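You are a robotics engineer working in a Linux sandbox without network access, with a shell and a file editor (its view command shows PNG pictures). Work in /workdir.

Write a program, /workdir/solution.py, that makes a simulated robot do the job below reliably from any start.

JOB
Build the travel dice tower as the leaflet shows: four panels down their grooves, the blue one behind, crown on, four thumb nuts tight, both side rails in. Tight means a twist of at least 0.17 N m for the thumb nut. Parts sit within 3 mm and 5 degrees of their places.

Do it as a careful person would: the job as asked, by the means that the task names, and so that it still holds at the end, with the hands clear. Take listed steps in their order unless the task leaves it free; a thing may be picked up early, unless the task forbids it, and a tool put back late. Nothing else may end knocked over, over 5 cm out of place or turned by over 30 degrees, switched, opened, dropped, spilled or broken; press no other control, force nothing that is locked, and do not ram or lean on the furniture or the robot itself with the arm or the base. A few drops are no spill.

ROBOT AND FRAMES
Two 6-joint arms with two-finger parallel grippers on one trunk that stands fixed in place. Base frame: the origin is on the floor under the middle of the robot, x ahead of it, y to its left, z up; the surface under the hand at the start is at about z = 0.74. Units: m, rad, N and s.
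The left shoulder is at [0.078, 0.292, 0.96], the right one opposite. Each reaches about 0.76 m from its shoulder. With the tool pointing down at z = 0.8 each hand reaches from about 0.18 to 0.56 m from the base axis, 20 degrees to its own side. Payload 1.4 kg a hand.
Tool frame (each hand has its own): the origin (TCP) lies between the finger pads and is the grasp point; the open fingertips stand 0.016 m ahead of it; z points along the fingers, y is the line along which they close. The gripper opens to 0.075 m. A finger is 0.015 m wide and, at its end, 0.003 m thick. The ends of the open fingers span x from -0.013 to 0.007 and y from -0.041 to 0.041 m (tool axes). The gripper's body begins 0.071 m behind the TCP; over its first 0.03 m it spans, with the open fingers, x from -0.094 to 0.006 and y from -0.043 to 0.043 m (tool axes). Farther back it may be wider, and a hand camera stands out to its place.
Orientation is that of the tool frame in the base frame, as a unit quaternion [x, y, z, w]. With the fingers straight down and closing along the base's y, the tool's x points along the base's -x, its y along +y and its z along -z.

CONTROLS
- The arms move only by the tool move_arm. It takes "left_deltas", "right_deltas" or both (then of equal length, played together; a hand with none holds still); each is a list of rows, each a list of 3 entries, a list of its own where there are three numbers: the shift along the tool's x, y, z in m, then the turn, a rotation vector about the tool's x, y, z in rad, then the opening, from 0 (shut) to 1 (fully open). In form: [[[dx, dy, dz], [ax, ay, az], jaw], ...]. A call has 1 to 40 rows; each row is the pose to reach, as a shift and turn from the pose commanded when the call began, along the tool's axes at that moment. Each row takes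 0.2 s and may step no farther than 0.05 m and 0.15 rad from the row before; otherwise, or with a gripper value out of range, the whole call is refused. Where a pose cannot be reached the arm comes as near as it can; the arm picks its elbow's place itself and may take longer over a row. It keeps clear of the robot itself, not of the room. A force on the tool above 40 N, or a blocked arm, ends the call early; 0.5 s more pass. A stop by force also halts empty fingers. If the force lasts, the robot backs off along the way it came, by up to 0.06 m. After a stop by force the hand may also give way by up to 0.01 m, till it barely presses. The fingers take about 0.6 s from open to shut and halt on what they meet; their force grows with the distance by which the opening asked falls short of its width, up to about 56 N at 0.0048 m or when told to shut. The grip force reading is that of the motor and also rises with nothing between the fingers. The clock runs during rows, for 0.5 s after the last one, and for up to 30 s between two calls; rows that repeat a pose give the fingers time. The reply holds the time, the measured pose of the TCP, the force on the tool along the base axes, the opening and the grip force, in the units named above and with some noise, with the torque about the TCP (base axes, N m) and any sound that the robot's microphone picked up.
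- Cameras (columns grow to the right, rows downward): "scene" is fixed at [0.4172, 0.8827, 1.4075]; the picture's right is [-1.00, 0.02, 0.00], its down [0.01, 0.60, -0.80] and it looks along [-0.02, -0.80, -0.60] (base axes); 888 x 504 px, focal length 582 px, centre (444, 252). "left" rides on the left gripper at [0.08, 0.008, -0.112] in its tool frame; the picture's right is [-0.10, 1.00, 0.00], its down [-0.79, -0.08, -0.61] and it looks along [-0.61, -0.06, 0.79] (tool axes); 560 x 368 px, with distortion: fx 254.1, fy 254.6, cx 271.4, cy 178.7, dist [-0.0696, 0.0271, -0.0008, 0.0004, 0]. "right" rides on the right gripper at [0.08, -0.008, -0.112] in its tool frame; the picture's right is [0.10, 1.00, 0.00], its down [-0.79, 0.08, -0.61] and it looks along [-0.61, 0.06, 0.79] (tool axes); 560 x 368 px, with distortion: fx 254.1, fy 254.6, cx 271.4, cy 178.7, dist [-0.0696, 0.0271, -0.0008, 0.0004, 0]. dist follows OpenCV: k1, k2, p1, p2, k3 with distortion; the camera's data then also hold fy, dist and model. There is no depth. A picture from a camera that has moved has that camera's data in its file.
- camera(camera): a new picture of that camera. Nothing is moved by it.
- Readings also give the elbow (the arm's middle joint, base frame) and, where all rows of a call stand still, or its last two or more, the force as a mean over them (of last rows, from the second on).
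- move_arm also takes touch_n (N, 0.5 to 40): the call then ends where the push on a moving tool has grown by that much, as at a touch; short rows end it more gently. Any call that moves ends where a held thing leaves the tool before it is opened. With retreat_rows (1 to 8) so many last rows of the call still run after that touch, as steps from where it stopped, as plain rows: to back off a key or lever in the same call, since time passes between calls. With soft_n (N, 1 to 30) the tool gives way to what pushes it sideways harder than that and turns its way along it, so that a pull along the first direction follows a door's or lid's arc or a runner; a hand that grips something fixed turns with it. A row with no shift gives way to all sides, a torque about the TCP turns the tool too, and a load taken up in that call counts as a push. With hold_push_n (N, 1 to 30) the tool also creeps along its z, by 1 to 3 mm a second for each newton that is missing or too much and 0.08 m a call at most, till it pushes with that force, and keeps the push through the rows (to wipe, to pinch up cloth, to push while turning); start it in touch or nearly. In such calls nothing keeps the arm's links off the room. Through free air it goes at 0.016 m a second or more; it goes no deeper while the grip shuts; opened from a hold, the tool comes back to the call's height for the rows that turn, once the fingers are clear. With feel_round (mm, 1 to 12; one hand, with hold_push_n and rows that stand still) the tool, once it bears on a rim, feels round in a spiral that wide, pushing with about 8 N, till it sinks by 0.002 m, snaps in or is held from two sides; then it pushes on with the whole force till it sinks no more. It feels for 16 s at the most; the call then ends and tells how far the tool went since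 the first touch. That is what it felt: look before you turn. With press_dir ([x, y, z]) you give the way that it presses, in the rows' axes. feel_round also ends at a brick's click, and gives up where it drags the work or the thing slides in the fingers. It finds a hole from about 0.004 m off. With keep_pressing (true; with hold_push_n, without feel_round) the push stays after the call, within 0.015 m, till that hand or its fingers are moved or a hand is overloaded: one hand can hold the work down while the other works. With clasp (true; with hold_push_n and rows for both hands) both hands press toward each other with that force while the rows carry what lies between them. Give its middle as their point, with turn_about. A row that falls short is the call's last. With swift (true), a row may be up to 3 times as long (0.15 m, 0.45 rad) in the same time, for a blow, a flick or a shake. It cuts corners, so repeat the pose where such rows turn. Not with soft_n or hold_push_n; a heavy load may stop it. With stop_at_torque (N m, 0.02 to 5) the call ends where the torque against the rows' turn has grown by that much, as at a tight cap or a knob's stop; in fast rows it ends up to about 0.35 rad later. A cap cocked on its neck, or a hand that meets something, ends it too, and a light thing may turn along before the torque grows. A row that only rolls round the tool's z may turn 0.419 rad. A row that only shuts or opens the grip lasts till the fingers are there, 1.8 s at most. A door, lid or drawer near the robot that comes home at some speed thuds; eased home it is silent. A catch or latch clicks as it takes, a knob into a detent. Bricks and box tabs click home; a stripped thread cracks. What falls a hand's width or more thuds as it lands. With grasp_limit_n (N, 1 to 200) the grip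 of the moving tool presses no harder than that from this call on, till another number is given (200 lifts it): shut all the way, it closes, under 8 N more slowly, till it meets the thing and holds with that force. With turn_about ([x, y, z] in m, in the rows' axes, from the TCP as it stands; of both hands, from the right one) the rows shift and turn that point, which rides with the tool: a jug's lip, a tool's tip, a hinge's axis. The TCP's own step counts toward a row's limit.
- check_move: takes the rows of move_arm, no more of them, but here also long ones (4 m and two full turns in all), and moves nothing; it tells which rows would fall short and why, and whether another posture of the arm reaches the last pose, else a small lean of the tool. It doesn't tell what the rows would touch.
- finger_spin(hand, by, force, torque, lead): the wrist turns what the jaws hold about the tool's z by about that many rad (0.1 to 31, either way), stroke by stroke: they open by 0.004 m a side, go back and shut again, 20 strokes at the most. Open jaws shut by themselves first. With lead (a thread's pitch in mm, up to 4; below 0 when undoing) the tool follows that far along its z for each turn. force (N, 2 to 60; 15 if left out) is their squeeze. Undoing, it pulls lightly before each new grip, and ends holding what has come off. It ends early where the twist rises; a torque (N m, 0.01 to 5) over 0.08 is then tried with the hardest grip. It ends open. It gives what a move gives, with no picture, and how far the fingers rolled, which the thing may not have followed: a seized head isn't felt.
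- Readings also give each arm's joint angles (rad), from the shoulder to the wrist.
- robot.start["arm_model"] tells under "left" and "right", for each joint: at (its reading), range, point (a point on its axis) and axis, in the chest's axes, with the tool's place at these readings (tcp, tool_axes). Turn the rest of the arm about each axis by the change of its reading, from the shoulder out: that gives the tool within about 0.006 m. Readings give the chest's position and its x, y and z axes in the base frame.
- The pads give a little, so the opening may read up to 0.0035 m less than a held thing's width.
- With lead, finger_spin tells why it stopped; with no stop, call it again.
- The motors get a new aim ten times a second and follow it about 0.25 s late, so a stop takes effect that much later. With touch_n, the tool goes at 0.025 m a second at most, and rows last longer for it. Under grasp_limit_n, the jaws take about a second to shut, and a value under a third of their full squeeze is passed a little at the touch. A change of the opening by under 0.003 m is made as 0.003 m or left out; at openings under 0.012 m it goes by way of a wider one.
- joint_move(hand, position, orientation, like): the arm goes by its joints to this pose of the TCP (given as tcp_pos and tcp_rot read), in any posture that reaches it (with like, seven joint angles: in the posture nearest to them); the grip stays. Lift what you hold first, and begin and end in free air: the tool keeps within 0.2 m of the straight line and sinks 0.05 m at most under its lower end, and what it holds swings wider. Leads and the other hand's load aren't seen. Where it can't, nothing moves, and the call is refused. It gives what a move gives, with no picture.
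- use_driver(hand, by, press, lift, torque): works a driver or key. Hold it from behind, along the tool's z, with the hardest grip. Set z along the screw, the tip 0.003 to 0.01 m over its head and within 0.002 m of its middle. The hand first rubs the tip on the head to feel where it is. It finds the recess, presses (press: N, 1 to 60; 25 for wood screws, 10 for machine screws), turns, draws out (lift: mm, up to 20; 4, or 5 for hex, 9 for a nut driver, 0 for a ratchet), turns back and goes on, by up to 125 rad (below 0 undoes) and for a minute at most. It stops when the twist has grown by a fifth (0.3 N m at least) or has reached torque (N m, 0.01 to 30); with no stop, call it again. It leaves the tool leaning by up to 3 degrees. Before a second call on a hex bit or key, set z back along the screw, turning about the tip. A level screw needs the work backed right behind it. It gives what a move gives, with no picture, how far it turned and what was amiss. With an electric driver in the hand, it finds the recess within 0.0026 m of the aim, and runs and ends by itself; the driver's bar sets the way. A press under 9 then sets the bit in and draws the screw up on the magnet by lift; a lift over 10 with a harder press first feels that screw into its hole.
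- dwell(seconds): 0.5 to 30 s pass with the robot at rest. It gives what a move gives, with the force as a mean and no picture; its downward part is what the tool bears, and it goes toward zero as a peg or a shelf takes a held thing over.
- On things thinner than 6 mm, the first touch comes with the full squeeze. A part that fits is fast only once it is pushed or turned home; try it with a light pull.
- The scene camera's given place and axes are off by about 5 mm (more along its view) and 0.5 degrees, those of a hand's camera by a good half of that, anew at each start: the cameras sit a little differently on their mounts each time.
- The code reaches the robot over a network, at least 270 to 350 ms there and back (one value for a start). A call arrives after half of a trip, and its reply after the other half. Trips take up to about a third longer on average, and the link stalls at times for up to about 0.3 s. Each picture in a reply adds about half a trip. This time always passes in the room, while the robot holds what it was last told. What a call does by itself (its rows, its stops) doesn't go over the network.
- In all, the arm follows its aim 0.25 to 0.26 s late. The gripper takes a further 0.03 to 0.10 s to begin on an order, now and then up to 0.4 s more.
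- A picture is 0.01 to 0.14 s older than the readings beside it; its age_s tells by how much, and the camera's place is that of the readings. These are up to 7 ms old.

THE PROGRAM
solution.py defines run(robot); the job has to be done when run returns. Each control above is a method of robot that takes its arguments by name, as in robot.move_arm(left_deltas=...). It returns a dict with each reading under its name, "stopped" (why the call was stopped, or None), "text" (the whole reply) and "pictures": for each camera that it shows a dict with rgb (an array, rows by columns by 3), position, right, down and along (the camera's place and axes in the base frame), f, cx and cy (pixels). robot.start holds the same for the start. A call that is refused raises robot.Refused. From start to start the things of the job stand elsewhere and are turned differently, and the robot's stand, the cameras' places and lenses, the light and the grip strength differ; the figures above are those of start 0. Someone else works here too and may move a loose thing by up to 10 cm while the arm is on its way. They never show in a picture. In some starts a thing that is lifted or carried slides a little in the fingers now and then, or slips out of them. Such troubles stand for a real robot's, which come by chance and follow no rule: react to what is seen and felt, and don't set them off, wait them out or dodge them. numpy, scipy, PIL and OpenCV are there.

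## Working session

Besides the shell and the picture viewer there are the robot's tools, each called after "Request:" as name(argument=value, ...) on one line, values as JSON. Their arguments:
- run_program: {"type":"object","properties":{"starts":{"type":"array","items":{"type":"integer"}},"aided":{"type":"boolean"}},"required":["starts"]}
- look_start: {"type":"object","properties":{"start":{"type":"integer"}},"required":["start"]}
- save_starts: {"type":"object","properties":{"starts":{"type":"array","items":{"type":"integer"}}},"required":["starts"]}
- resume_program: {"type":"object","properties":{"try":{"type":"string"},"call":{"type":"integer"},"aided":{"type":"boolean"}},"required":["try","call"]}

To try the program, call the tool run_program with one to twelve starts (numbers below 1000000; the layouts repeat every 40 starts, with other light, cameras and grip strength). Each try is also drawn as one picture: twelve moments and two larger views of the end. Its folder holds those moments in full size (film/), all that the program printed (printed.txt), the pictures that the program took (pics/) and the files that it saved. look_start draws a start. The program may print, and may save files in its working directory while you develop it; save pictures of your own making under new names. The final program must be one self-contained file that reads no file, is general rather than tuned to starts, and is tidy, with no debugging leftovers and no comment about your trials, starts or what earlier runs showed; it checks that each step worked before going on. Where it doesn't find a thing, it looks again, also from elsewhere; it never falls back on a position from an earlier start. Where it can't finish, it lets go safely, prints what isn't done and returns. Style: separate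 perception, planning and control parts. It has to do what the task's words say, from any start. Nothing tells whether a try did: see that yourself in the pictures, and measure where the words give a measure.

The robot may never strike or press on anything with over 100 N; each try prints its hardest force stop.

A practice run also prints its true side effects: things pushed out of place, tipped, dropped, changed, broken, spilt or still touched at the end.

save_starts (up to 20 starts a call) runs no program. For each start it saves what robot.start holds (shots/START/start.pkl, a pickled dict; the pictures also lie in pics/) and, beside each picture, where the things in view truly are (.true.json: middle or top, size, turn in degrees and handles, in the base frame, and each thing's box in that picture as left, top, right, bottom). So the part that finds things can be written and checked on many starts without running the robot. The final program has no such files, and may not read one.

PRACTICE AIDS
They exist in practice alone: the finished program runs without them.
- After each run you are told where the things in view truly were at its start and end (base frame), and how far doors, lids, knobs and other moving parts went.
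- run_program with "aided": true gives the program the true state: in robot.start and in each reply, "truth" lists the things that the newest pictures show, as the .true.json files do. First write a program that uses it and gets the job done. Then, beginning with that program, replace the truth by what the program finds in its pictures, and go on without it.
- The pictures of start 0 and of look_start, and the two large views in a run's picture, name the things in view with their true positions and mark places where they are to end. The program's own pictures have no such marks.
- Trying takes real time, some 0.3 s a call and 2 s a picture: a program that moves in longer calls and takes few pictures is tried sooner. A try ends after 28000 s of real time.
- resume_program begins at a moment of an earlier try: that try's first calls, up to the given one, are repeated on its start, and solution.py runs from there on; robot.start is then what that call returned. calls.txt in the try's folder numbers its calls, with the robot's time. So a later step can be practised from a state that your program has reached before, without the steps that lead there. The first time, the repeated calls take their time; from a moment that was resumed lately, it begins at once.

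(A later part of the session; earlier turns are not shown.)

```bash
cd /workdir; cat src/60_planning.py src/70_control.py
```

```text
# ======================================================================
# Planning
# ======================================================================

ROBOT_BODY = [box((-300, 175), (-420, 420), (815, 872)), box((-300, 80), (-130, 130), (0, 1700)),
              box((0, 120), (240, 360), (870, 1010)), box((0, 120), (-240, -360), (870, 1010))]
SPARE_REACH, ARM_TO_ARM = 10 * MM, 35 * MM


def surroundings(world):
    """The table, the robot's body, and the room behind and beside the kit that the hands stay out of."""
    boxes = ROBOT_BODY + [box((-1000, 2000), (-2000, 2000), (0, TABLE / MM)), box((-1000, 2000), (-650, -2000), (0, 2000))]
    if 'tray' in world.known():
        tray = pose(None, world.pose('tray')[:3, 3])
        boxes += [box((0, 300), (-250, 300), (0, 330), tray @ shift(0.15) @ turn('y', 0.35)),
                  box((-1000, 1000), (-380, -2000), (0, 1000), tray)]
    if 'stand' in world.known():
        boxes.append(box((110, 400), (130, 450), (0, 150), pose(None, world.pose('stand')[:3, 3])))
    if not world.charted:
        boxes.append(box((200, 700), (-600, 600), (0, 925)))
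    return Solid(boxes)


def load_balls(shape, T, spacing=9 * MM):
    """Small balls along the edges of a shape that has the pose T."""
    _, keep = np.unique(np.rint(shape.points / spacing), axis=0, return_index=True)
    return np.column_stack([apply(T, shape.points[keep]), np.full(len(keep), 1 * MM)])


class Room:
    """What one hand and its load have to keep clear of.

    `partner` holds joint readings that the other arm will pass; False leaves that arm out.
    """

    FAR = 0.06

    def __init__(self, world, hand, but=(), opening=None, partner=()):
        self.world, self.hand, self.fixed = world, hand, surroundings(world)
        self.things = [(inv(world.pose(name)), world.things[name].shape) for name in world.known()
                       if world.root(name) != hand and name not in but]
        self.balls = hand_balls(world.opening[hand] if opening is None else opening)
        for name in world.known():
            if world.root(name) == hand and name not in but:
                self.balls = np.vstack([self.balls, load_balls(world.things[name].shape, world.relative(name, hand))])
        self.partner, other = None, OTHER[hand]
        if partner is not False:
            P, radii = arm_balls(world.chain(other, np.array([world.q[other], *partner])), hand_balls(world.opening[other]))
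            self.partner = P.reshape(-1, 3), np.tile(radii, len(P))

    def ball_gaps(self, P, radii):
        gap = np.minimum(self.fixed.distance(P) - radii, self.FAR)
        radii = np.broadcast_to(radii, gap.shape)
        for into, shape in self.things:
            local = apply(into, P)
            near = np.linalg.norm(np.maximum(np.abs(local - shape.middle) - shape.extent, 0), axis=-1) - radii < gap
            if near.any():
                gap[near] = np.minimum(gap[near], shape.distance(local[near]) - radii[near])
        return gap

    def gaps(self, q):
        """The least free space round the arm, for a stack of joint readings."""
        P, radii = arm_balls(self.world.chain(self.hand, q), self.balls)
        gap = self.ball_gaps(P, radii).min(1)
        if self.partner is not None:
            Q, others = self.partner
            square = (P * P).sum(2)[..., None] + (Q * Q).sum(1) - 2 * P @ Q.T
            gap = np.minimum(gap, (np.sqrt(np.maximum(square, 0)) - radii[:, None] - others).min((1, 2)) - ARM_TO_ARM)
        return gap


def joint_line(a, b, step=0.04):
    return np.linspace(a, b, int(np.abs((b - a) * [1.3, 1.3, 1, 0.8, 0.8, 0.5]).max() / step) + 2)


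def find_path(room, start, goal, rng, margin=20 * MM):
    """Joint readings along a free way from start to goal, or None. It may be tight only near its ends."""
    ends = np.array([start, goal])
    end_gaps, end_slack = room.gaps(ends), min(slack_of(ends).min(), SPARE_REACH / 2)

    def free(q):
        away = np.linalg.norm(q[:, None] - ends, axis=2)
        need = np.minimum(margin, (np.minimum(end_gaps, margin) - 1.5 * MM + 0.04 * away).min(1))
        return (room.gaps(q) >= need) & (slack_of(q) >= end_slack - 1e-4)

    raised = solve_joints(room.hand, shift(0, 0, span(0.03, 0.15, 5))[:, None] @ links(room.hand, ends)[6])[0].reshape(-1, 6)
    nodes, checked = np.vstack([ends, raised[free(raised)]]), {}
    for count in (0, 30, 100, 300, 600):
        if count:
            along = rng.choice([0, 1, 0.5], count) * 0.8 + 0.2 * rng.random(count)
            q = start + along[:, None] * (goal - start)
            q += rng.standard_normal((count, 6)) * rng.choice([0.12, 0.3, 0.6], (count, 1))
            q[:, 1] -= 0.3 * rng.random(count)
            nodes = np.vstack([nodes, q[free(q)]])
        cost = np.linalg.norm(nodes[:, None] - nodes, axis=2)
        cost = cost + 0.15 * cost ** 2 + 0.1
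        for _ in range(40 + count // 2):
            way = shortest_way(cost, [edge for edge, ok in checked.items() if not ok])
            if way is None:
                break
            for edge in zip(way, way[1:]):
                if edge not in checked:
                    checked[edge] = checked[edge[::-1]] = free(joint_line(*nodes[list(edge)])).all()
                if not checked[edge]:
                    break
            else:
                return nodes[way]
    return None


def shortest_way(cost, blocked):
    """The cheapest way from node 0 to node 1."""
    cost = cost.copy()
    for edge in blocked:
        cost[edge] = 0
    before = dijkstra(cost, indices=0, return_predecessors=True)[1]
    way = [1]
    while way[-1] > 0:
        way.append(int(before[way[-1]]))
    return way[::-1] if way[-1] == 0 else None


def view_candidates(world, hand, room, middle, distances, count=1500):
    """Free joint readings at which a hand's camera faces a point; the present ones among them."""
    rng, found = world.rng, [world.q[hand][None]]
    toward = middle - shoulder(hand)[:3, 3]
    for attempt in range(10):
        yaw = math.atan2(toward[1], toward[0]) + rng.uniform(-1.7, 1.7, count)
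        T = hand_down(yaw, rng.uniform(-0.6, 1.3, count)) @ turn('x', rng.uniform(-0.7, 0.7, count))
        ray = np.column_stack([rng.uniform(-0.35, 0.35, count), rng.uniform(-0.45, -0.2, count), np.ones(count)])
        aimed = apply(world.camera_in_tool(hand), ray * rng.uniform(*distances, (count, 1)) * (1 + 0.012 * attempt ** 2))
        T[:, :3, 3] = middle - (T[:, :3, :3] @ aimed[..., None])[..., 0]
        q, slack = world.joints_for(hand, T)
        q = np.vstack([found.pop(), q[slack > SPARE_REACH][:250]])
        found.append(q[room.gaps(q) > 22 * MM] if len(q) else q)
        if len(found[0]) >= 70:
            break
    return found[0][:110]


def choose_view(world, hand, groups, distances, unlike=(), partner=(), steep=1.0):
    """Joint readings from which a hand's camera sees each group of points well, the best first.

    `unlike` holds earlier places of a camera, which the new one should differ from.
    """
    view, middle = world.latest[hand], np.mean([P.mean(0) for P in groups], 0)
    q = view_candidates(world, hand, Room(world, hand, opening=OPENING, partner=partner), middle, distances)
    q, screens, scores = q[(q != world.q[hand]).any(1) | (not unlike)], world.screens(hand), []
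    for camera, joints in zip(world.chain(hand, q)[6] @ world.camera_in_tool(hand), q):
        eye, motion = camera[:3, 3], np.linalg.norm(joints - world.q[hand])
        score = -0.08 * motion - 0.15 * (motion > 0)
        for P in groups:
            seen = view.shows(apply(inv(camera), P))
            seen[seen] = ~screens.hides(eye, P[seen])
            score += 1.5 * math.log(seen.mean() + 0.01) / len(groups)
        distance = np.linalg.norm(eye - middle)
        way = (eye - middle) / distance
        score += steep * math.log(max(way[2], 0.05)) - 0.8 * math.log(max(distance, distances[0]))
        for earlier in unlike:
            score -= ramp(way @ (earlier - middle) / np.linalg.norm(earlier - middle), 0.75, 1.0)
        scores.append(score)
    return q[np.argsort(scores)[::-1][:4]]


def marks_of(world, name, near=None, reach=0.07, count=50):
    """Some points on a thing's edges, in the room; with `near`, those round that point."""
    P = apply(world.pose(name), world.things[name].shape.points)
    if near is not None:
        away = np.linalg.norm(P - near, axis=1)
        P = P[away <= max(reach, np.sort(away)[min(count, len(P) - 1)])]
    return P[world.rng.permutation(len(P))[:count]]


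# ---------------------------------------------------------------------- grips

def kind_of(name):
    return 'panel' if name in PANELS else name.split()[0]


WIDTH = {'panel': 5 * MM, 'crown': 28 * MM, 'nut': 23 * MM, 'rail': 10 * MM, 'frame': 20 * MM}
RELEASE = 9 * MM
MARGIN = {'panel': 22 * MM, 'crown': 20 * MM, 'nut': 18 * MM, 'rail': 20 * MM, 'frame': 22 * MM}


def over_tips(pitch):
    """How far the TCP lies above the fingertips' lowest corner."""
    return (16 * np.cos(pitch) + np.maximum(10 * np.sin(pitch), -5 * np.sin(pitch))) * MM


def grips_for(name):
    """Tool poses in a part's own axes, and what each costs against the plainest one."""
    kind, halves, quarters = kind_of(name), [0, math.pi], np.arange(4) * math.pi / 2
    if kind == 'panel':
        x, yaw, pitch = lattice(span(-28, 28, 9) * MM, halves, np.arange(-0.9, 1.25, 0.1)).T
        G = shift(x, 0, PANEL_HEIGHT[name] * MM - 21 * MM + over_tips(pitch)) @ hand_down(yaw, pitch)
    elif kind == 'crown':
        bar, x, yaw, pitch = lattice(quarters, [0.0], halves, np.arange(-0.3, 0.65, 0.1)).T
        G = turn('z', bar) @ shift(x, POST * MM, 2 * MM + over_tips(pitch)) @ hand_down(yaw, pitch)
    elif kind == 'rail':
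        x, yaw, pitch = lattice(span(-30, 30, 7) * MM, halves, np.arange(-0.7, 0.85, 0.1)).T
        G = shift(x, 0, 11 * MM + over_tips(pitch)) @ hand_down(yaw, pitch)
    elif kind == 'nut':
        yaw, pitch = lattice(np.arange(12) * math.pi / 6, np.arange(-0.6, 0.9, 0.1)).T
        G, x = nut_grip(yaw, pitch), 0.1 * (pitch - 0.2)
    else:
        stud, yaw, pitch = lattice(range(4), quarters, np.arange(-0.75, 1.25, 0.15)).T
        u, v = np.array(STUDS)[stud.astype(int)].T * MM
        G = shift(u, v, (POST_TOP - 22) * MM) @ hand_down(yaw, pitch)
        x = 4 * np.abs(u + 0.0095) + 0.02 * (np.abs(np.cos(yaw)) < 0.5)
    return G, 0.008 * np.abs(pitch) + 0.15 * np.abs(x)


class Entry:
    """A way for a part into its seat. Its poses are told by the corner of its foot that leads.

    That corner lies `reach` mm from the middle toward `side`, `across` mm toward `out` and `height` mm
    over the mouth. The other corner is raised by `tilt` and swung toward `out` by `yaw`.
    """

    def __init__(self, name, seat, side=1, out=1):
        self.name, self.seat, self.side, self.out = name, seat, side, out
        self.half, mouth = {'panel': (PANEL_HALF, POST_TOP), 'rail': (RAIL_HALF, BASE_TOP)}.get(kind_of(name), (0, STUD_TOP))
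        self.depth = mouth - seat[2, 3] / MM

    def pose(self, reach, across, height, tilt=0.0, yaw=0.0, roll=0.0):
        """The part's pose in the frame."""
        return (self.seat @ shift(self.side * reach * MM, self.out * across * MM, (self.depth + height) * MM)
                @ turn('z', -self.side * self.out * yaw) @ turn('y', self.side * tilt) @ turn('x', -self.out * roll)
                @ shift(-self.side * self.half * MM))

    def values(self, T):
        """What `pose` takes to give this pose."""
        T = inv(self.seat) @ T
        x, y, z = apply(T, (self.side * self.half * MM, 0, 0)) / MM
        return np.array([self.side * x, self.out * y, z - self.depth, -self.side * math.asin(T[2, 0]),
                         -self.side * self.out * yaw_of(T), -self.out * math.atan2(T[2, 1], T[2, 2])])

    def hover(self):
        """Where the part is measured before it goes in."""
        return self.pose(*{'panel': BESIDE_GROOVE, 'rail': OVER_SLOT}.get(kind_of(self.name), OVER_STUD))

    def passes(self):
        """The poses that take most reach and room."""
        more = {'panel': [OVER_GROOVE, (44, 0, 0, 0.1)], 'rail': [(50, 0, -4, 0.06)],
                'nut': [(0, 0, 0, 0, FIRST_TURN / 2), (0, 0, 0, 0, FIRST_TURN)]}.get(kind_of(self.name), [])
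        return [self.seat, self.hover()] + [self.pose(*values) for values in more]


BESIDE_GROOVE, OVER_GROOVE = (30, 22, 9, 0.1, 0.16), (31, -2, 9, 0.1, 0.16)
OVER_SLOT, OVER_STUD, FIRST_TURN, STROKE_STEP = (46, 0, 32, 0.06), (0, 0, 12), 1.2, 0.14


def ways_in(name, seat):
    if name == 'crown' or name in NUTS:
        count = 4 if name == 'crown' else 12
        return [Entry(name, seat @ turn('z', 2 * math.pi * k / count)) for k in range(count)]
    return [Entry(name, seat @ turn('z', (out < 0) * math.pi), side, out)
            for side in (-1, 1) for out in ((1,) if name in PANEL_RAMP else (1, -1))]


def built_before(world, name):
    """The tower, in the frame's axes, as it stands when a part's turn comes."""
    seats = {**PANEL_SEAT, 'crown': CROWN_SEAT, **dict(zip(NUTS, NUT_SEATS))}
    boxes = list(world.things['frame'].shape.boxes)
    for earlier in itertools.takewhile(lambda n: n != name, seats):
        boxes += world.things[earlier].shape.placed(seats[earlier])
    return Solid(boxes)


def finger_room(world, name, tools):
    """The free space round the fingers as they let go of a part, for tool poses in the frame."""
    balls = hand_balls(WIDTH[kind_of(name)] + RELEASE)
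    balls = balls[balls[:, 2] < 0] if name == 'crown' else balls
    return (built_before(world, name).distance(apply(tools, balls[:, :3])) - balls[:, 3]).min(1)


def rate_pickups(world, hand, name, G):
    """For each grip, how well a part can be taken where it lies (m of reach and room to spare)."""
    T = world.pose(name) @ G
    q, slack = world.joints_for(hand, T)
    slack = np.minimum(slack, world.joints_for(hand, shift(0, 0, 0.045) @ T)[1])
    kind, near = kind_of(name), slack > 0
    if near.any():
        room = Room(world, hand, [name], WIDTH[kind] + MARGIN[kind], partner=False)
        P, radii = arm_balls(world.chain(hand, q[near]), room.balls)
        gaps = room.ball_gaps(P, radii)
        tips = np.r_[np.zeros(9, bool), room.balls[:, 2] > -0.02]
        slack[near] = np.minimum(slack[near], np.minimum(8 * gaps[:, tips].min(1) + 0.03, 3 * gaps[:, ~tips].min(1) - 0.01))
    return slack


def rate_plans(world, hand, name, seat, frames, held=None):
    """For each pose of the frame: the best rating of a part's move, and its grip and way in."""
    G, cost = grips_for(name) if held is None else (held[None], np.zeros(1))
    cost = cost + world.whim * world.rng.random(len(cost))
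    rating = np.minimum(rate_pickups(world, hand, name, G) if held is None else np.ones(1), 0.04)
    best, plans = np.full(len(frames), -1.0), [None] * len(frames)
    for way in ways_in(name, seat):
        room = np.min([finger_room(world, name, T @ G) for T in way.passes()], 0) - MM
        usable = np.flatnonzero((rating > 0) & (room > 0) | (held is not None))
        if len(usable):
            slack = world.joints_for(hand, frames[:, None, None] @ np.array(way.passes())[:, None] @ G[usable])[1].min(1)
            total = np.minimum(slack, np.minimum(rating, 8 * room)[usable])
            pick = (total - 0.5 * cost[usable]).argmax(1)
            for k, g in enumerate(pick):
                if total[k, g] - 0.5 * cost[usable[g]] > best[k]:
                    best[k], plans[k] = total[k, g] - 0.5 * cost[usable[g]], (G[usable[g]], way)
    return best, plans


def choose_hand(world, name, seat):
    """The hand that best takes a part to its seat, and its rating."""
    ratings = {hand: rate_plans(world, hand, name, seat, world.pose('frame')[None])[0][0] for hand in SIDE}
    return max(ratings.items(), key=lambda entry: entry[1])


def nut_grip(yaw, pitch):
    return shift(0, 0, 3.5 * MM + over_tips(pitch)) @ hand_down(yaw, pitch)


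def rate_turning(world, hand, nuts, pitches=(0.0, 0.2, 0.4, 0.6)):
    """For poses of a nut: the reach left over in a quarter turn, for each pitch and each middle yaw."""
    yaws = np.arange(24) * math.pi / 12
    pitch, yaw = lattice(pitches, yaws).T
    slack = world.joints_for(hand, shift(*(nuts[:, :3, 3] + (0, 0, 0.008)).T)[:, None] @ nut_grip(yaw, pitch))[1]
    slack = slack.reshape(len(nuts), len(pitches), len(yaws))
    return np.min([np.roll(slack, k, 2) for k in range(-3, 4)], 0)


def choose_stroke(world, name):
    """The hand, and its tool poses in a nut's axes, for the longest and most upright clockwise stroke."""
    options = []
    for hand, pitch in itertools.product(SIDE, (0.2, 0.35, 0.5, 0.65)):
        room = Room(world, hand, [name], WIDTH['nut'] + MARGIN['nut'], partner=False)
        G = nut_grip(-np.arange(0, 4 * math.pi, STROKE_STEP), pitch)
        q, slack = world.joints_for(hand, world.pose(name) @ G)
        fine = slack > 1.5 * SPARE_REACH
        fine[fine] = room.gaps(q[fine]) > 5 * MM if fine.any() else False
        for first, last in np.flatnonzero(np.diff(np.r_[0, fine, 0])).reshape(-1, 2):
            if last - first > 7:
                options.append(((last - first - 7) / (0.2 + 2 * pitch) * (1 + 0.08 * SIDE[hand]), hand, G[first:last]))
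    return max(options, key=lambda option: option[0], default=(0, None, None))[1:]


# ---------------------------------------------------------------------- the frame's place

FRAME_RIM = np.vstack([lattice(span(-120, 120, 13), [-68, 68], [8]), lattice([-120, 120], span(-68, 68, 8), [8])]) * MM


def frame_room(world, frames):
    """The free space round the frame's base at these poses."""
    boxes = [b for name in ('stand', 'tray') for b in world.things[name].shape.placed(world.pose(name))]
    return Solid(boxes).distance(apply(frames, FRAME_RIM)).min(-1)


def rate_frames(world, frames):
    """The reach left over in the hardest step of the job, for these poses of the frame."""
    ratings = [rate_plans(world, 'left', name, PANEL_SEAT[name], frames)[0] for name in PANELS]
    ratings.append(rate_plans(world, 'right', 'crown', CROWN_SEAT, frames)[0])
    ratings += [rate_plans(world, 'right', name, seat, frames)[0] for name, seat in zip(RAILS, RAIL_SEATS)]
    for seat in NUT_SEATS:
        left, right = (rate_turning(world, hand, frames @ seat).max((1, 2)) for hand in SIDE)
        ratings.append(np.minimum(np.maximum(left - 0.005, right), 0.025 + 0.1 * np.clip(right, 0, 0.03)))
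    return np.min(ratings, 0) + 0.1 * np.mean(ratings, 0)


def choose_frame_place(world):
    """A place between stand and tray, near the table's edge, from which all steps are in reach."""
    middle = (world.pose('stand')[1, 3] + world.pose('tray')[1, 3]) / 2
    back, y, yaw = lattice([0, 0.03], middle + np.arange(-0.04, 0.07, 0.012), np.radians(np.arange(-120, -59, 10))).T
    frames = flat(0 * y, y, TABLE, yaw)
    frames[:, 0, 3] = max(world.table_edge + 4 * MM, 0.225) + back - apply(frames, FRAME_RIM)[..., 0].min(1)
    room = frame_room(world, frames)
    frames = frames[room >= min(15 * MM, np.sort(room)[-5])]
    return frames[rate_frames(world, frames).argmax()]


def frame_way(world, goal):
    """Poses that take the frame to the goal: to a spot with room, round, and on."""
    start = world.pose('frame')
    a, b = (np.array([T[0, 3], T[1, 3], yaw_of(T)]) for T in (start, goal))
    b[2] = a[2] + wrap(b[2] - a[2])
    middle = (world.pose('stand')[1, 3] + world.pose('tray')[1, 3]) / 2
    spots = lattice(world.table_edge + np.arange(0.11, 0.3, 0.02), middle + np.arange(-0.03, 0.05, 0.006))
    spots = spots[spots[:, 0] > 0.3]
    best = -np.inf, None
    for stations in [[a, b]] + [[a, (*spot, a[2] + lead * (b[2] - a[2])), (*spot, b[2] - 0.15 * (b[2] - a[2])), b]
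                                for spot in spots for lead in (0, 0.3)]:
        legs = [np.linspace(p, r, int(np.linalg.norm((r - p) * (1, 1, 0.12)) / 0.01) + 2)[1:]
                for p, r in zip(np.array(stations), np.array(stations)[1:])]
        x, y, yaw = np.vstack(legs).T
        frames = flat(x, y, TABLE, yaw)
        room = np.minimum(frame_room(world, frames), apply(frames, FRAME_RIM)[..., 0].min(1) - max(world.table_edge - 0.02, 0.2))
        score = -np.sum(ramp(-room, -0.025, 0.01) ** 3) - 0.02 * len(frames) - 1.0 * x.max()
        best = max(best, (score, frames), key=lambda entry: entry[0])
    return best[1]


def choose_frame_grip(world, way):
    """The hand and the grip on a post that take the frame farthest along its way, and how far."""
    G, cost = grips_for('frame')
    balls = hand_balls(WIDTH['frame'] + MARGIN['frame'])
    clear = (world.things['frame'].shape.distance(apply(G, balls[:, :3])) - balls[:, 3]).min(1) > 4 * MM
    G, cost, options = G[clear], cost[clear] + world.whim * world.rng.random(clear.sum()), []
    poses = np.concatenate([world.pose('frame')[None], way])
    for hand in SIDE:
        room = Room(world, hand, ['frame'], WIDTH['frame'], partner=False)
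        q, slack = world.joints_for(hand, shift(0, 0, 0.02) @ poses[:, None] @ G)
        for g in np.flatnonzero((slack[0] > SPARE_REACH) & (rate_pickups(world, hand, 'frame', G) > 5 * MM)):
            fine = (slack[:, g] > SPARE_REACH) & (room.gaps(q[:, g]) > 0.015)
            count = int(np.argmin(np.r_[fine, False])) - 1
            options += [(count / (1 + 30 * cost[g]), hand, G[g], count)] * (count > 0)
    return max(options, key=lambda option: option[0], default=(0, None, None, 0))[1:]


# ======================================================================
# Control
# ======================================================================

class Trouble(Exception):
    """A step went wrong in a way that another try may mend."""


HARDEST_GRIP = 200
HOME = {hand: shift(0.28, 0.4 * SIDE[hand], 1.0) @ hand_down(0, 0.1) for hand in SIDE}


class Arms:
    """Moves the arms to true poses. The joints are soft, so each aim is set off by what the arm lagged before."""

    def __init__(self, robot, world):
        self.robot, self.world, self.read = robot, world, {}
        self._note(robot.start)
        self.aim = dict(self.read)
        self.lag = {hand: np.eye(4) for hand in SIDE}
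        self.jaw = {hand: OPENING for hand in SIDE}

    def _note(self, reply, moved=None, detour=0.0):
        self.reply = reply
        for hand in SIDE:
            self.read[hand] = pose(Rotation.from_quat(reply[hand + '_tcp_rot']).as_matrix(), reply[hand + '_tcp_pos'])
            self.world.note_joints(hand, solve_joints(hand, self.read[hand])[0], detour * (hand == moved))
            self.world.opening[hand] = reply[hand + '_grip_width']

    def picture(self, hand):
        return self.robot.camera(camera=hand)['pictures'][hand]

    def target(self, hand):
        """The true pose that the tool was last sent to."""
        return self.world.chain(hand, solve_joints(hand, self.aim[hand] @ inv(self.lag[hand]))[0])[6]

    def sync(self, hand):
        """Takes the place where the tool has come to rest as the one that it was sent to."""
        self.lag[hand] = inv(self.read[hand]) @ self.aim[hand]

    def _send(self, hand, aims, jaws, detour=0.0, **options):
        for first in range(0, len(aims), 40):
            part = list(zip(aims, jaws))[first:first + 40]
            steps = [untwist(inv(self.aim[hand]) @ aim) for aim, _ in part]
            rows = [[d[:3].tolist(), d[3:].tolist(), float(np.clip(jaw / OPENING, 0, 1))] for d, (_, jaw) in zip(steps, part)]
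            try:
                reply = self.robot.move_arm(**{hand + '_deltas': rows}, **options)
            except self.robot.Refused as refusal:
                raise Trouble(f'the {hand} arm refused a move: {refusal}')
            self._note(reply, hand, detour)
            self.aim[hand], self.jaw[hand] = part[-1]
            if reply['stopped'] or 'out of reach' in reply['text']:
                self.aim[hand], self.lag[hand] = self.read[hand], np.eye(4)
                if 'torque' in (reply['stopped'] or '') and 'stop_at_torque' in options:
                    self.jaw[hand] = part[0][1]
                    return
                raise Trouble(f'the {hand} arm stopped: {reply["stopped"] or "out of reach"}')

    def _play(self, hand, q, jaws=None, **options):
        jaws = np.broadcast_to(self.jaw[hand] if jaws is None else jaws, len(q))
        aims, widths, stride = [self.aim[hand]], [], 3 if options.get('swift') else 1
        for aim, jaw in zip(links(hand, q)[6] @ self.lag[hand], jaws):
            rows = through([aims[-1], aim], 0.048 * stride, 0.145 * stride)
            aims, widths = aims + rows, widths + [jaw] * len(rows)
        self._send(hand, aims[1:], widths, np.linalg.norm(q - self.world.q[hand], axis=1).max(), **options)

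    def follow(self, hand, poses, jaws=None, **options):
        """Takes the tool through true poses, one in each fifth of a second."""
        q, slack = self.world.joints_for(hand, np.array(poses))
        if slack.min() < -3 * MM:
            raise Trouble(f'the {hand} arm does not reach that far')
        self._play(hand, q, jaws, **options)

    def slide(self, hand, *poses, step=12 * MM, jaw=None):
        """Takes the tool along straight ways."""
        self.follow(hand, through([self.target(hand), *poses], step, min(0.12, 10 * step)), jaw)

    def settle(self, hand, T, lever=0.0, within=0.8 * MM, rise=7 * MM):
        """Comes down on a pose, again and again until the readings agree with it."""
        for attempt in range(4):
            self.sync(hand)
            self.follow(hand, through([self.target(hand), shift(0, 0, rise) @ T], 10 * MM, 0.1)
                        + [shift(0, 0, rise * k) @ T for k in (1, 0.7, 0.4, 0.15, 0, 0)])
            distance, angle = apart(self.world.pose(hand), T)
            if distance + 0.5 * lever * angle < within * (1 + 0.3 * attempt):
                break
        if distance > 6 * MM:
            raise Trouble(f'the {hand} hand does not get to its place')
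        self.sync(hand)

    def travel(self, hand, q, but=(), jaw=None):
        """Goes to these joint readings by a free way; False if there is none."""
        room = Room(self.world, hand, but, max(self.world.opening[hand], jaw or 0))
        nodes = None if room.gaps(q[None])[0] < 0 else find_path(room, self.world.q[hand], q, self.world.rng)
        if nodes is None:
            return False
        rows = []
        for a, b in zip(nodes, nodes[1:]):
            line = joint_line(a, b, 0.02)
            tools = links(hand, line)[6]
            pace = np.clip(room.gaps(line)[1:] / 0.04, 0.3, 1)[:, None] * (0.036, 0.13)
            time = np.r_[0, np.cumsum((np.array([apart(A, B) for A, B in zip(tools, tools[1:])]) / pace).max(1))]
            ticks = np.linspace(0, time[-1], math.ceil(time[-1]) + 1)[1:]
            rows += list(np.column_stack([np.interp(ticks, time, joint) for joint in line.T])) + [b]
        self.lag[hand] = np.eye(4)
        self._play(hand, np.array(rows + [q]), jaw)
        distance, angle = apart(self.aim[hand], self.read[hand])
        if distance > 0.02 or angle > 0.1:
            self.aim[hand] = self.read[hand]
            raise Trouble(f'the {hand} arm fell short')
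        self.aim[hand] = between(self.aim[hand], self.read[hand], 3)[0]
        self.sync(hand)
        return True

    def go(self, hand, q, but=(), jaw=None):
        """As travel; the other hand makes way if it must."""
        if not self.travel(hand, q, but, jaw):
            self.park(OTHER[hand])
            if not self.travel(hand, q, but, jaw):
                raise Trouble(f'the {hand} arm has no free way')

    def rise(self, hand):
        """Lifts a hand straight up toward the height of the kit's top, as far as it has reach and room."""
        T = self.target(hand)
        poses = shift(0, 0, np.arange(0, max(0.97 - T[2, 3], 0.005), 0.012)) @ T
        q, slack = self.world.joints_for(hand, poses)
        gaps = Room(self.world, hand).gaps(q)
        count = np.argmin(np.r_[(slack > 0) & (gaps > min(gaps[0], 8 * MM) - 2 * MM), False])
        if count > 1:
            self.follow(hand, poses[1:count])

    def park(self, hand):
        q = solve_joints(hand, HOME[hand])[0]
        if np.abs(q - self.world.q[hand]).max() > 0.1 and not self.travel(hand, q):
            raise Trouble(f'the {hand} arm has no free way home')

    def grip(self, hand, width):
        self._send(hand, [self.aim[hand]] * 2, [width] * 2, grasp_limit_n=HARDEST_GRIP)
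        return self.world.opening[hand]
```

```bash
cd /workdir; cat src/10_geometry.py src/20_arm.py; cat dev/harness.py build.py
```

```text
"""Builds the travel dice tower with two soft arms and their hand cameras.

Geometry    poses, the arms' kinematics and the shapes of the parts
Perception  fits those shapes to pictures and learns the arms' errors from them
Planning    chooses the frame's place, grips, view points and free paths
Control     moves the arms
The job     the leaflet's steps, each checked before the next
"""
import itertools
import math

import cv2
import numpy as np
from scipy.sparse.csgraph import dijkstra
from scipy.spatial.transform import Rotation

# ======================================================================
# Geometry
# ======================================================================

MM = 0.001
TABLE = 0.74


def rot(v):
    return cv2.Rodrigues(np.asarray(v, float))[0]


def rotvec(R):
    v = np.array([R[2, 1] - R[1, 2], R[0, 2] - R[2, 0], R[1, 0] - R[0, 1]]) / 2
    sine, cosine = np.linalg.norm(v), (np.trace(R) - 1) / 2
    if cosine < -0.99:
        return cv2.Rodrigues(np.ascontiguousarray(R))[0].ravel()
    return v * (math.atan2(sine, cosine) / sine if sine > 1e-9 else 1.0)


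def pose(R=None, p=(0, 0, 0)):
    T = np.eye(4)
    if R is not None:
        T[:3, :3] = R
    T[:3, 3] = p
    return T


def shift(x=0.0, y=0.0, z=0.0):
    """A translation; arrays give a stack of them."""
    x, y, z = np.broadcast_arrays(x, y, z)
    T = np.tile(np.eye(4), x.shape + (1, 1))
    T[..., 0, 3], T[..., 1, 3], T[..., 2, 3] = x, y, z
    return T


def turn(axis, angle):
    """A turn about 'x', 'y' or 'z'; an array of angles gives a stack of them."""
    i, j = {'x': (1, 2), 'y': (2, 0), 'z': (0, 1)}[axis]
    T = np.tile(np.eye(4), np.shape(angle) + (1, 1))
    T[..., i, i] = T[..., j, j] = np.cos(angle)
    T[..., j, i] = np.sin(angle)
    T[..., i, j] = -np.sin(angle)
    return T


def flat(x, y, z, yaw):
    return shift(x, y, z) @ turn('z', yaw)


def yaw_of(T):
    return math.atan2(T[1, 0], T[0, 0])


def tilt_of(T):
    return math.acos(np.clip(T[2, 2], -1, 1))


def inv(T):
    out = np.zeros_like(T)
    out[..., :3, :3] = np.swapaxes(T[..., :3, :3], -1, -2)
    out[..., :3, 3] = -(out[..., :3, :3] @ T[..., :3, 3:])[..., 0]
    out[..., 3, 3] = 1
    return out


def apply(T, P):
    """Points (n, 3) moved by a pose or by a stack of poses."""
    P = np.asarray(P, float)
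    return P @ np.swapaxes(T[..., :3, :3], -1, -2) + (T[..., None, :3, 3] if P.ndim > 1 else T[..., :3, 3])


def twist(x):
    return pose(rot(x[3:]), x[:3])


def untwist(T):
    return np.r_[T[:3, 3], rotvec(T[:3, :3])]


def adjoint(T):
    R = T[:3, :3]
    return np.block([[R, np.cross(T[:3, 3], R.T).T], [np.zeros((3, 3)), R]])


def apart(A, B):
    """Distance and angle between two poses."""
    d = untwist(inv(A) @ B)
    return np.linalg.norm(d[:3]), np.linalg.norm(d[3:])


def between(A, B, count):
    """Poses on the straight way from A (left out) to B."""
    d = untwist(inv(A) @ B)
    return [A @ twist(d * k / count) for k in range(1, count + 1)]


def through(poses, step, angle):
    """Poses along straight ways from the first of these to the last, no farther apart than told."""
    way = []
    for A, B in zip(poses, poses[1:]):
        way += between(A, B, max(1, math.ceil(np.max(apart(A, B) / np.array([step, angle])))))
    return way


def wrap(angle, period=2 * math.pi):
    return (angle + period / 2) % period - period / 2


def ramp(x, low, high):
    return np.clip((x - low) / (high - low), 0, 1)


def lattice(*axes):
    return np.column_stack([a.ravel() for a in np.meshgrid(*axes, indexing='ij')]).astype(float)


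# ---------------------------------------------------------------------- arms

SIDE = {'left': 1.0, 'right': -1.0}
OTHER = {'left': 'right', 'right': 'left'}
OPENING = 0.075
JOINT_RANGE = np.array([[-2.583, 3.019], [-1.536, 2.059], [0.035, 3.054],
                        [-1.536, 1.536], [0.035, 3.107], [-2.059, 2.059]])
JOINT_AXIS = 'zyyyxz'
UPPER_ARM, FOREARM, STRAIGHT_ELBOW = 0.264, math.hypot(0.245, 0.06), math.atan2(0.06, 0.245)
DOWN = np.diag([-1.0, 1.0, -1.0, 1.0])
FLANGE = shift(-0.044, 0, -0.1663) @ DOWN
# link, mass and its middle in that link
MASSES = [(1, 1.5, (0, 0, 0.13)), (2, 1.0, (0.12, 0, 0.05)), (3, 0.45, (0, 0, -0.05)),
          (4, 0.4, (-0.02, 0, -0.01)), (5, 0.75, (-0.045, 0, -0.07))]


def joint_signs(hand):
    s = SIDE[hand]
    return np.array([-s, 1, 1, 1, s, s])


def shoulder(hand):
    return shift(0.06, 0.3 * SIDE[hand], 0.96)


def links(hand, q, base=None):
    """The six links' poses and the tool's, for one set of joint angles or a stack."""
    a = (np.asarray(q) - [0, 0, math.pi / 2, math.pi / 2, math.pi / 2, 0]) * joint_signs(hand)
    steps = [(0, 0, 0), (0.02, 0, 0), (0, 0, 0.264), (0.245, 0, 0.06), (0, 0, -0.074), (0, 0, 0)]
    T, out = shoulder(hand) if base is None else base, []
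    for k, step in enumerate(steps):
        T = T @ pose(None, step) @ turn(JOINT_AXIS[k], a[..., k])
        out.append(T)
    return out + [T @ FLANGE]


def joint_axes(hand, chain):
    return [s * T[..., :3, 'xyz'.index(axis)] for T, axis, s in zip(chain, JOINT_AXIS, joint_signs(hand))]


def gravity_torques(hand, q):
    chain = links(hand, q)
    axes = joint_axes(hand, chain)
    torque = np.zeros(np.shape(q))
    for link, mass, middle in MASSES:
        p = apply(chain[link], middle)
        for j in range(1, link + 1):
            d = p - chain[j][..., :3, 3]
            torque[..., j] += 9.81 * mass * (d[..., 0] * axes[j][..., 1] - d[..., 1] * axes[j][..., 0])
    return torque


def slack_of(q):
    """How much farther the arm could go (m) before it is stretched out or a joint is at its end."""
    span = np.sqrt(UPPER_ARM ** 2 + FOREARM ** 2 + 2 * UPPER_ARM * FOREARM * np.cos(q[..., 2] - STRAIGHT_ELBOW))
    room = np.minimum(q - JOINT_RANGE[:, 0], JOINT_RANGE[:, 1] - q).min(-1)
    return np.minimum(UPPER_ARM + FOREARM - span, 0.15 * room)


def solve_joints(hand, T):
    """Joint angles for tool poses, and the reach that is left over (m; below 0: out of reach)."""
    s = SIDE[hand]
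    w = (T @ inv(FLANGE))[..., :3, 3] - shoulder(hand)[:3, 3]
    swing = np.arctan2(w[..., 1], w[..., 0])
    M = turn('z', -swing) @ T @ DOWN
    pitch = np.arctan2(M[..., 0, 2], M[..., 2, 2])
    lean = np.arcsin(np.clip(-M[..., 1, 2], -1, 1))
    roll = np.arctan2(M[..., 1, 0], M[..., 1, 1])
    r = np.hypot(w[..., 0], w[..., 1]) - 0.02 + 0.074 * np.sin(pitch)
    h = w[..., 2] + 0.074 * np.cos(pitch)
    bend = np.arccos(np.clip((r * r + h * h - UPPER_ARM ** 2 - FOREARM ** 2) / (2 * UPPER_ARM * FOREARM), -1, 1))
    lift = np.arctan2(r, h) - np.arctan2(FOREARM * np.sin(bend), UPPER_ARM + FOREARM * np.cos(bend))
    elbow = bend + STRAIGHT_ELBOW
    q = np.stack([-s * swing, lift, elbow, pitch - lift - elbow + math.pi, math.pi / 2 + s * lean, s * roll], -1)
    return q, np.minimum(UPPER_ARM + FOREARM - np.hypot(r, h), slack_of(q))


def hand_down(yaw, pitch):
    """A tool pointing down; with pitch > 0 its wrist leans toward its camera's side."""
    return turn('z', yaw) @ DOWN @ turn('y', -np.asarray(pitch))


def hand_balls(opening):
    """Balls (x, y, z, radius in the tool frame) that cover the gripper and its camera."""
    balls = []
    for s in (-1, 1):
        for x, out, z, r in [(1, 2, 13, 3), (-7, 2, 12, 3), (2, 3, 3, 4), (-10, 3, 3, 4), (0, 5, -12, 6),
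                             (-17, 5, -12, 6), (0, 8, -32, 9), (-28, 8, -32, 9), (-2, 14, -55, 14), (-48, 12, -55, 13)]:
            balls.append((x, s * (opening / MM / 2 + out), z, r))
        balls += [(x, s * 27, -90, 21) for x in (-12, -44, -76)] + [(-87, s * y, -78, 11) for y in (12, 36)]
    balls += [(-12, 0, -90, 21), (-76, 0, -90, 21), (-44, 0, -125, 42), (-44, 0, -170, 42),
              (30, 0, -125, 16), (88, 0, -122, 33)]
    return np.array(balls) * MM


def arm_balls(chain, tool_balls):
    """Middles and radii of balls over the whole arm, for a stack of link poses."""
    middles = [apply(chain[1], [(0, 0, z) for z in (0.16, 0.21, 0.264)]),
               apply(chain[2], [(x, 0, 0.06) for x in (0.06, 0.12, 0.18, 0.245)]),
               apply(chain[3], [(0.03, 0, -0.074), (-0.03, 0, -0.074)]),
               apply(chain[6], tool_balls[:, :3])]
    return np.concatenate(middles, -2), np.r_[np.full(9, 0.045), tool_balls[:, 3]]


# ---- dev harness
import pickle as _pk, time as _tm, os as _os, traceback as _tb, copy as _cp
np.set_printoptions(precision=4, suppress=True, linewidth=170)
class _Spy:
    def __init__(s, robot, n=0):
        s.seen = {}
        s._r, s.n, s.start, s.Refused, s.clock, s.log, s.b, s.truth = robot, n, robot.start, robot.Refused, 0, [], None, robot.start.get('truth')
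    def __getattr__(s, k):
        f = getattr(s._r, k)
        def g(**kw):
            r = f(**kw); s.n += 1; s.clock = r.get('clock', s.clock); s.truth = r.get('truth') or s.truth
            e = dict(n=s.n, f=k, kw=kw, r={a: b for a, b in r.items() if a not in ('pictures', 'text')}, aim=dict(s.b.arms.aim) if s.b else None)
            if k not in ('camera','move_arm') or r.get('stopped') or set(r) - _KEYS: print('#', s.n, k, [l for l in r.get('text','').split('\n') if not l.startswith(('left_','right_','chest','head','clock','left joints','right joints'))])
            if k == 'camera' and s.b:
                w = s.b.world
                e['pic'] = {a: b for a, b in r['pictures'][kw['camera']].items() if a != 'rgb'}
                cv2.imwrite('p%04d.png' % s.n, np.ascontiguousarray(r['pictures'][kw['camera']]['rgb'][:, :, ::-1]))
                _pk.dump(dict(e=e, x=w.x, P=w.P, q=w.q, opening=w.opening, mount=w.mount, edge=w.table_edge, things={n: (t.parent, t.T) for n, t in w.things.items()}), open('p%04d.pkl' % s.n, 'wb'))
            s.log.append(e)
            if r.get('truth'):
                for x in r['truth']:
                    if x['name'] in ('tower frame', 'panel stand', 'fittings tray', 'square crown') or x['name'].endswith('panel'):
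                        o = s.seen.get(x['name']); c = np.r_[x['centre'], x['yaw'] / 1000, x['tilt'] / 1000]
                        if o is not None and abs(c - o).max() > 0.0025 and (x['name'] in ('tower frame', 'panel stand', 'fittings tray')): print('  TRUE MOVE', x['name'], o, '->', c)
                        if o is None or abs(c - o).max() > 0.0025: s.seen[x['name']] = c
            return r
        return g
_SPY = None
_KEYS = {'stopped', 'clock', 'text', 'pictures', 'truth', 'taken', 'head pan, tilt', 'chest position', 'chest axes'} | {h + k for h in SIDE for k in ('_tcp_pos', '_tcp_rot', '_force', '_mean force', '_ft_torque', '_grip_width', '_grip_force', '_joint angles', '_elbow', " joints allow a turn about the tool's z of")}
_print = print
_LOG = open('log.txt', 'w')
def print(*a, loud=False):
    _print('[%d %.0fs]' % (_SPY.n, _SPY.clock), *a, flush=True, file=_LOG)
    if loud: _print(*a)
_rec = World.recognise
def _rec2(w, view, name, wider=()):
    T0 = w.pose(name); w._seen = []; t = _tm.process_time()
    r = _rec(w, view, name, wider)
    d = apart(T0, w.pose(name))
    if r is not None: print('  see', view.hand[0], name, r, ' '.join(w._seen), 'moved %.1f %.1f' % (d[0] * 1e3, math.degrees(d[1])), '%.1fs' % (_tm.process_time() - t))
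    return r
World.recognise = _rec2
_sig = World.sight
def _sig2(w, view, name, *a, **k):
    s = _sig(w, view, name, *a, **k)
    if hasattr(w, '_seen'): w._seen.append('-' if s is None else '(%.2f n%d c%.1f s%.0f)' % (s.merit(), s.size, s.colour, w.surprise(view.hand, name, s)))
    return s
World.sight = _sig2
_scan = World.scan
def _scan2(w, view, name, *a, **k):
    F = _scan(w, view, name, *a, **k); print('  scan', name, ' '.join('%.2f' % f.merit() for f in F)); return F
World.scan = _scan2
def _save(b, label):
    r, b.arms.robot = b.arms.robot, None; lt = b.world.latest
    b.world.latest = {h: _cp.copy(v) for h, v in lt.items()}
    for v in b.world.latest.values(): v.cache = {}
    _pk.dump((_SPY.n, {k: v for k, v in vars(b).items() if k not in ('world', 'arms')}, {k: v for k, v in vars(b.arms).items() if k != 'world'},
              {k: v for k, v in vars(b.world).items() if k not in ('things', 'fingers', 'latest')}, {h: vars(v) for h, v in b.world.latest.items()},
              {n: (t.parent, t.T, t.last_seen, t.taken_from) for n, t in b.world.things.items()}), open('ck_%s.pkl' % label.replace(' ', '_'), 'wb'))
    b.arms.robot, b.world.latest = r, lt
def _load(path):
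    n, vb, va, vw, lt, th = _pk.load(open(path, 'rb'))
    b = Builder.__new__(Builder); vars(b).update(vb)
    w = b.world = World(_pk.load(open('/workdir/shots/0/start.pkl', 'rb'))); vars(w).update(vw)
    for h, v in lt.items(): w.latest[h] = View.__new__(View); vars(w.latest[h]).update(v); vars(w.latest[h]).setdefault('glare', np.zeros((368, 560), np.float32))
    for k, v in th.items(): t = w.things[k]; t.parent, t.T, t.last_seen, t.taken_from = (v + (None, None))[:4]
    w.charted = vw.get('charted', True)
    b.arms = Arms.__new__(Arms); vars(b.arms).update(va); b.arms.world = w
    return n, b
def run(robot):
    global _SPY
    _SPY = _Spy(robot)
    if RESUME:
        _SPY.n, b = _load(RESUME[0]); b.arms.robot = _SPY
    else: b = Builder(_SPY)
    _SPY.b = b
    steps = b.steps(); names = [t[0] for t in steps]
    try:
        for title, subject, step in steps[names.index(RESUME[1]) if RESUME else 0:]:
            print('=====', title); _save(b, title)
            if title == STOP_AT: break
            if hasattr(b, 'insist'):
                if not b.insist(title, subject, step): print('NOT DONE', title, loud=True); break
            else: step()
        else: print('ALL DONE', loud=True); _save(b, 'end')
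    except Exception as e: print(_tb.format_exc()); _print(title, repr(e))
    finally: _pk.dump(_SPY.log, open('calls.pkl', 'wb'))
#!/usr/bin/env python
# build.py final | build.py [stop=TITLE] [resume=RUNDIR:TITLE] [extra=file]
import sys,glob,pickle
a=dict(x.split('=',1) for x in sys.argv[1:] if '=' in x)
src=''.join(open(f).read() for f in sorted(glob.glob('/workdir/src/*.py')))
if 'final' not in sys.argv:
    res=None
    if 'resume' in a:
        d,t=a['resume'].split(':'); d=glob.glob('/workdir/runs/'+d)[0]; p=d+'/ck_%s.pkl'%t.replace(' ','_'); res=(p,t); print('resume',d,'call',pickle.load(open(p,'rb'))[0])
    src+='\nRESUME=%r\nSTOP_AT=%r\n'%(res,a.get('stop'))+open('/workdir/dev/harness.py').read()
    if 'extra' in a: src+=open(a['extra']).read()
compile(src,'solution.py','exec'); open('/workdir/solution.py','w').write(src)
```

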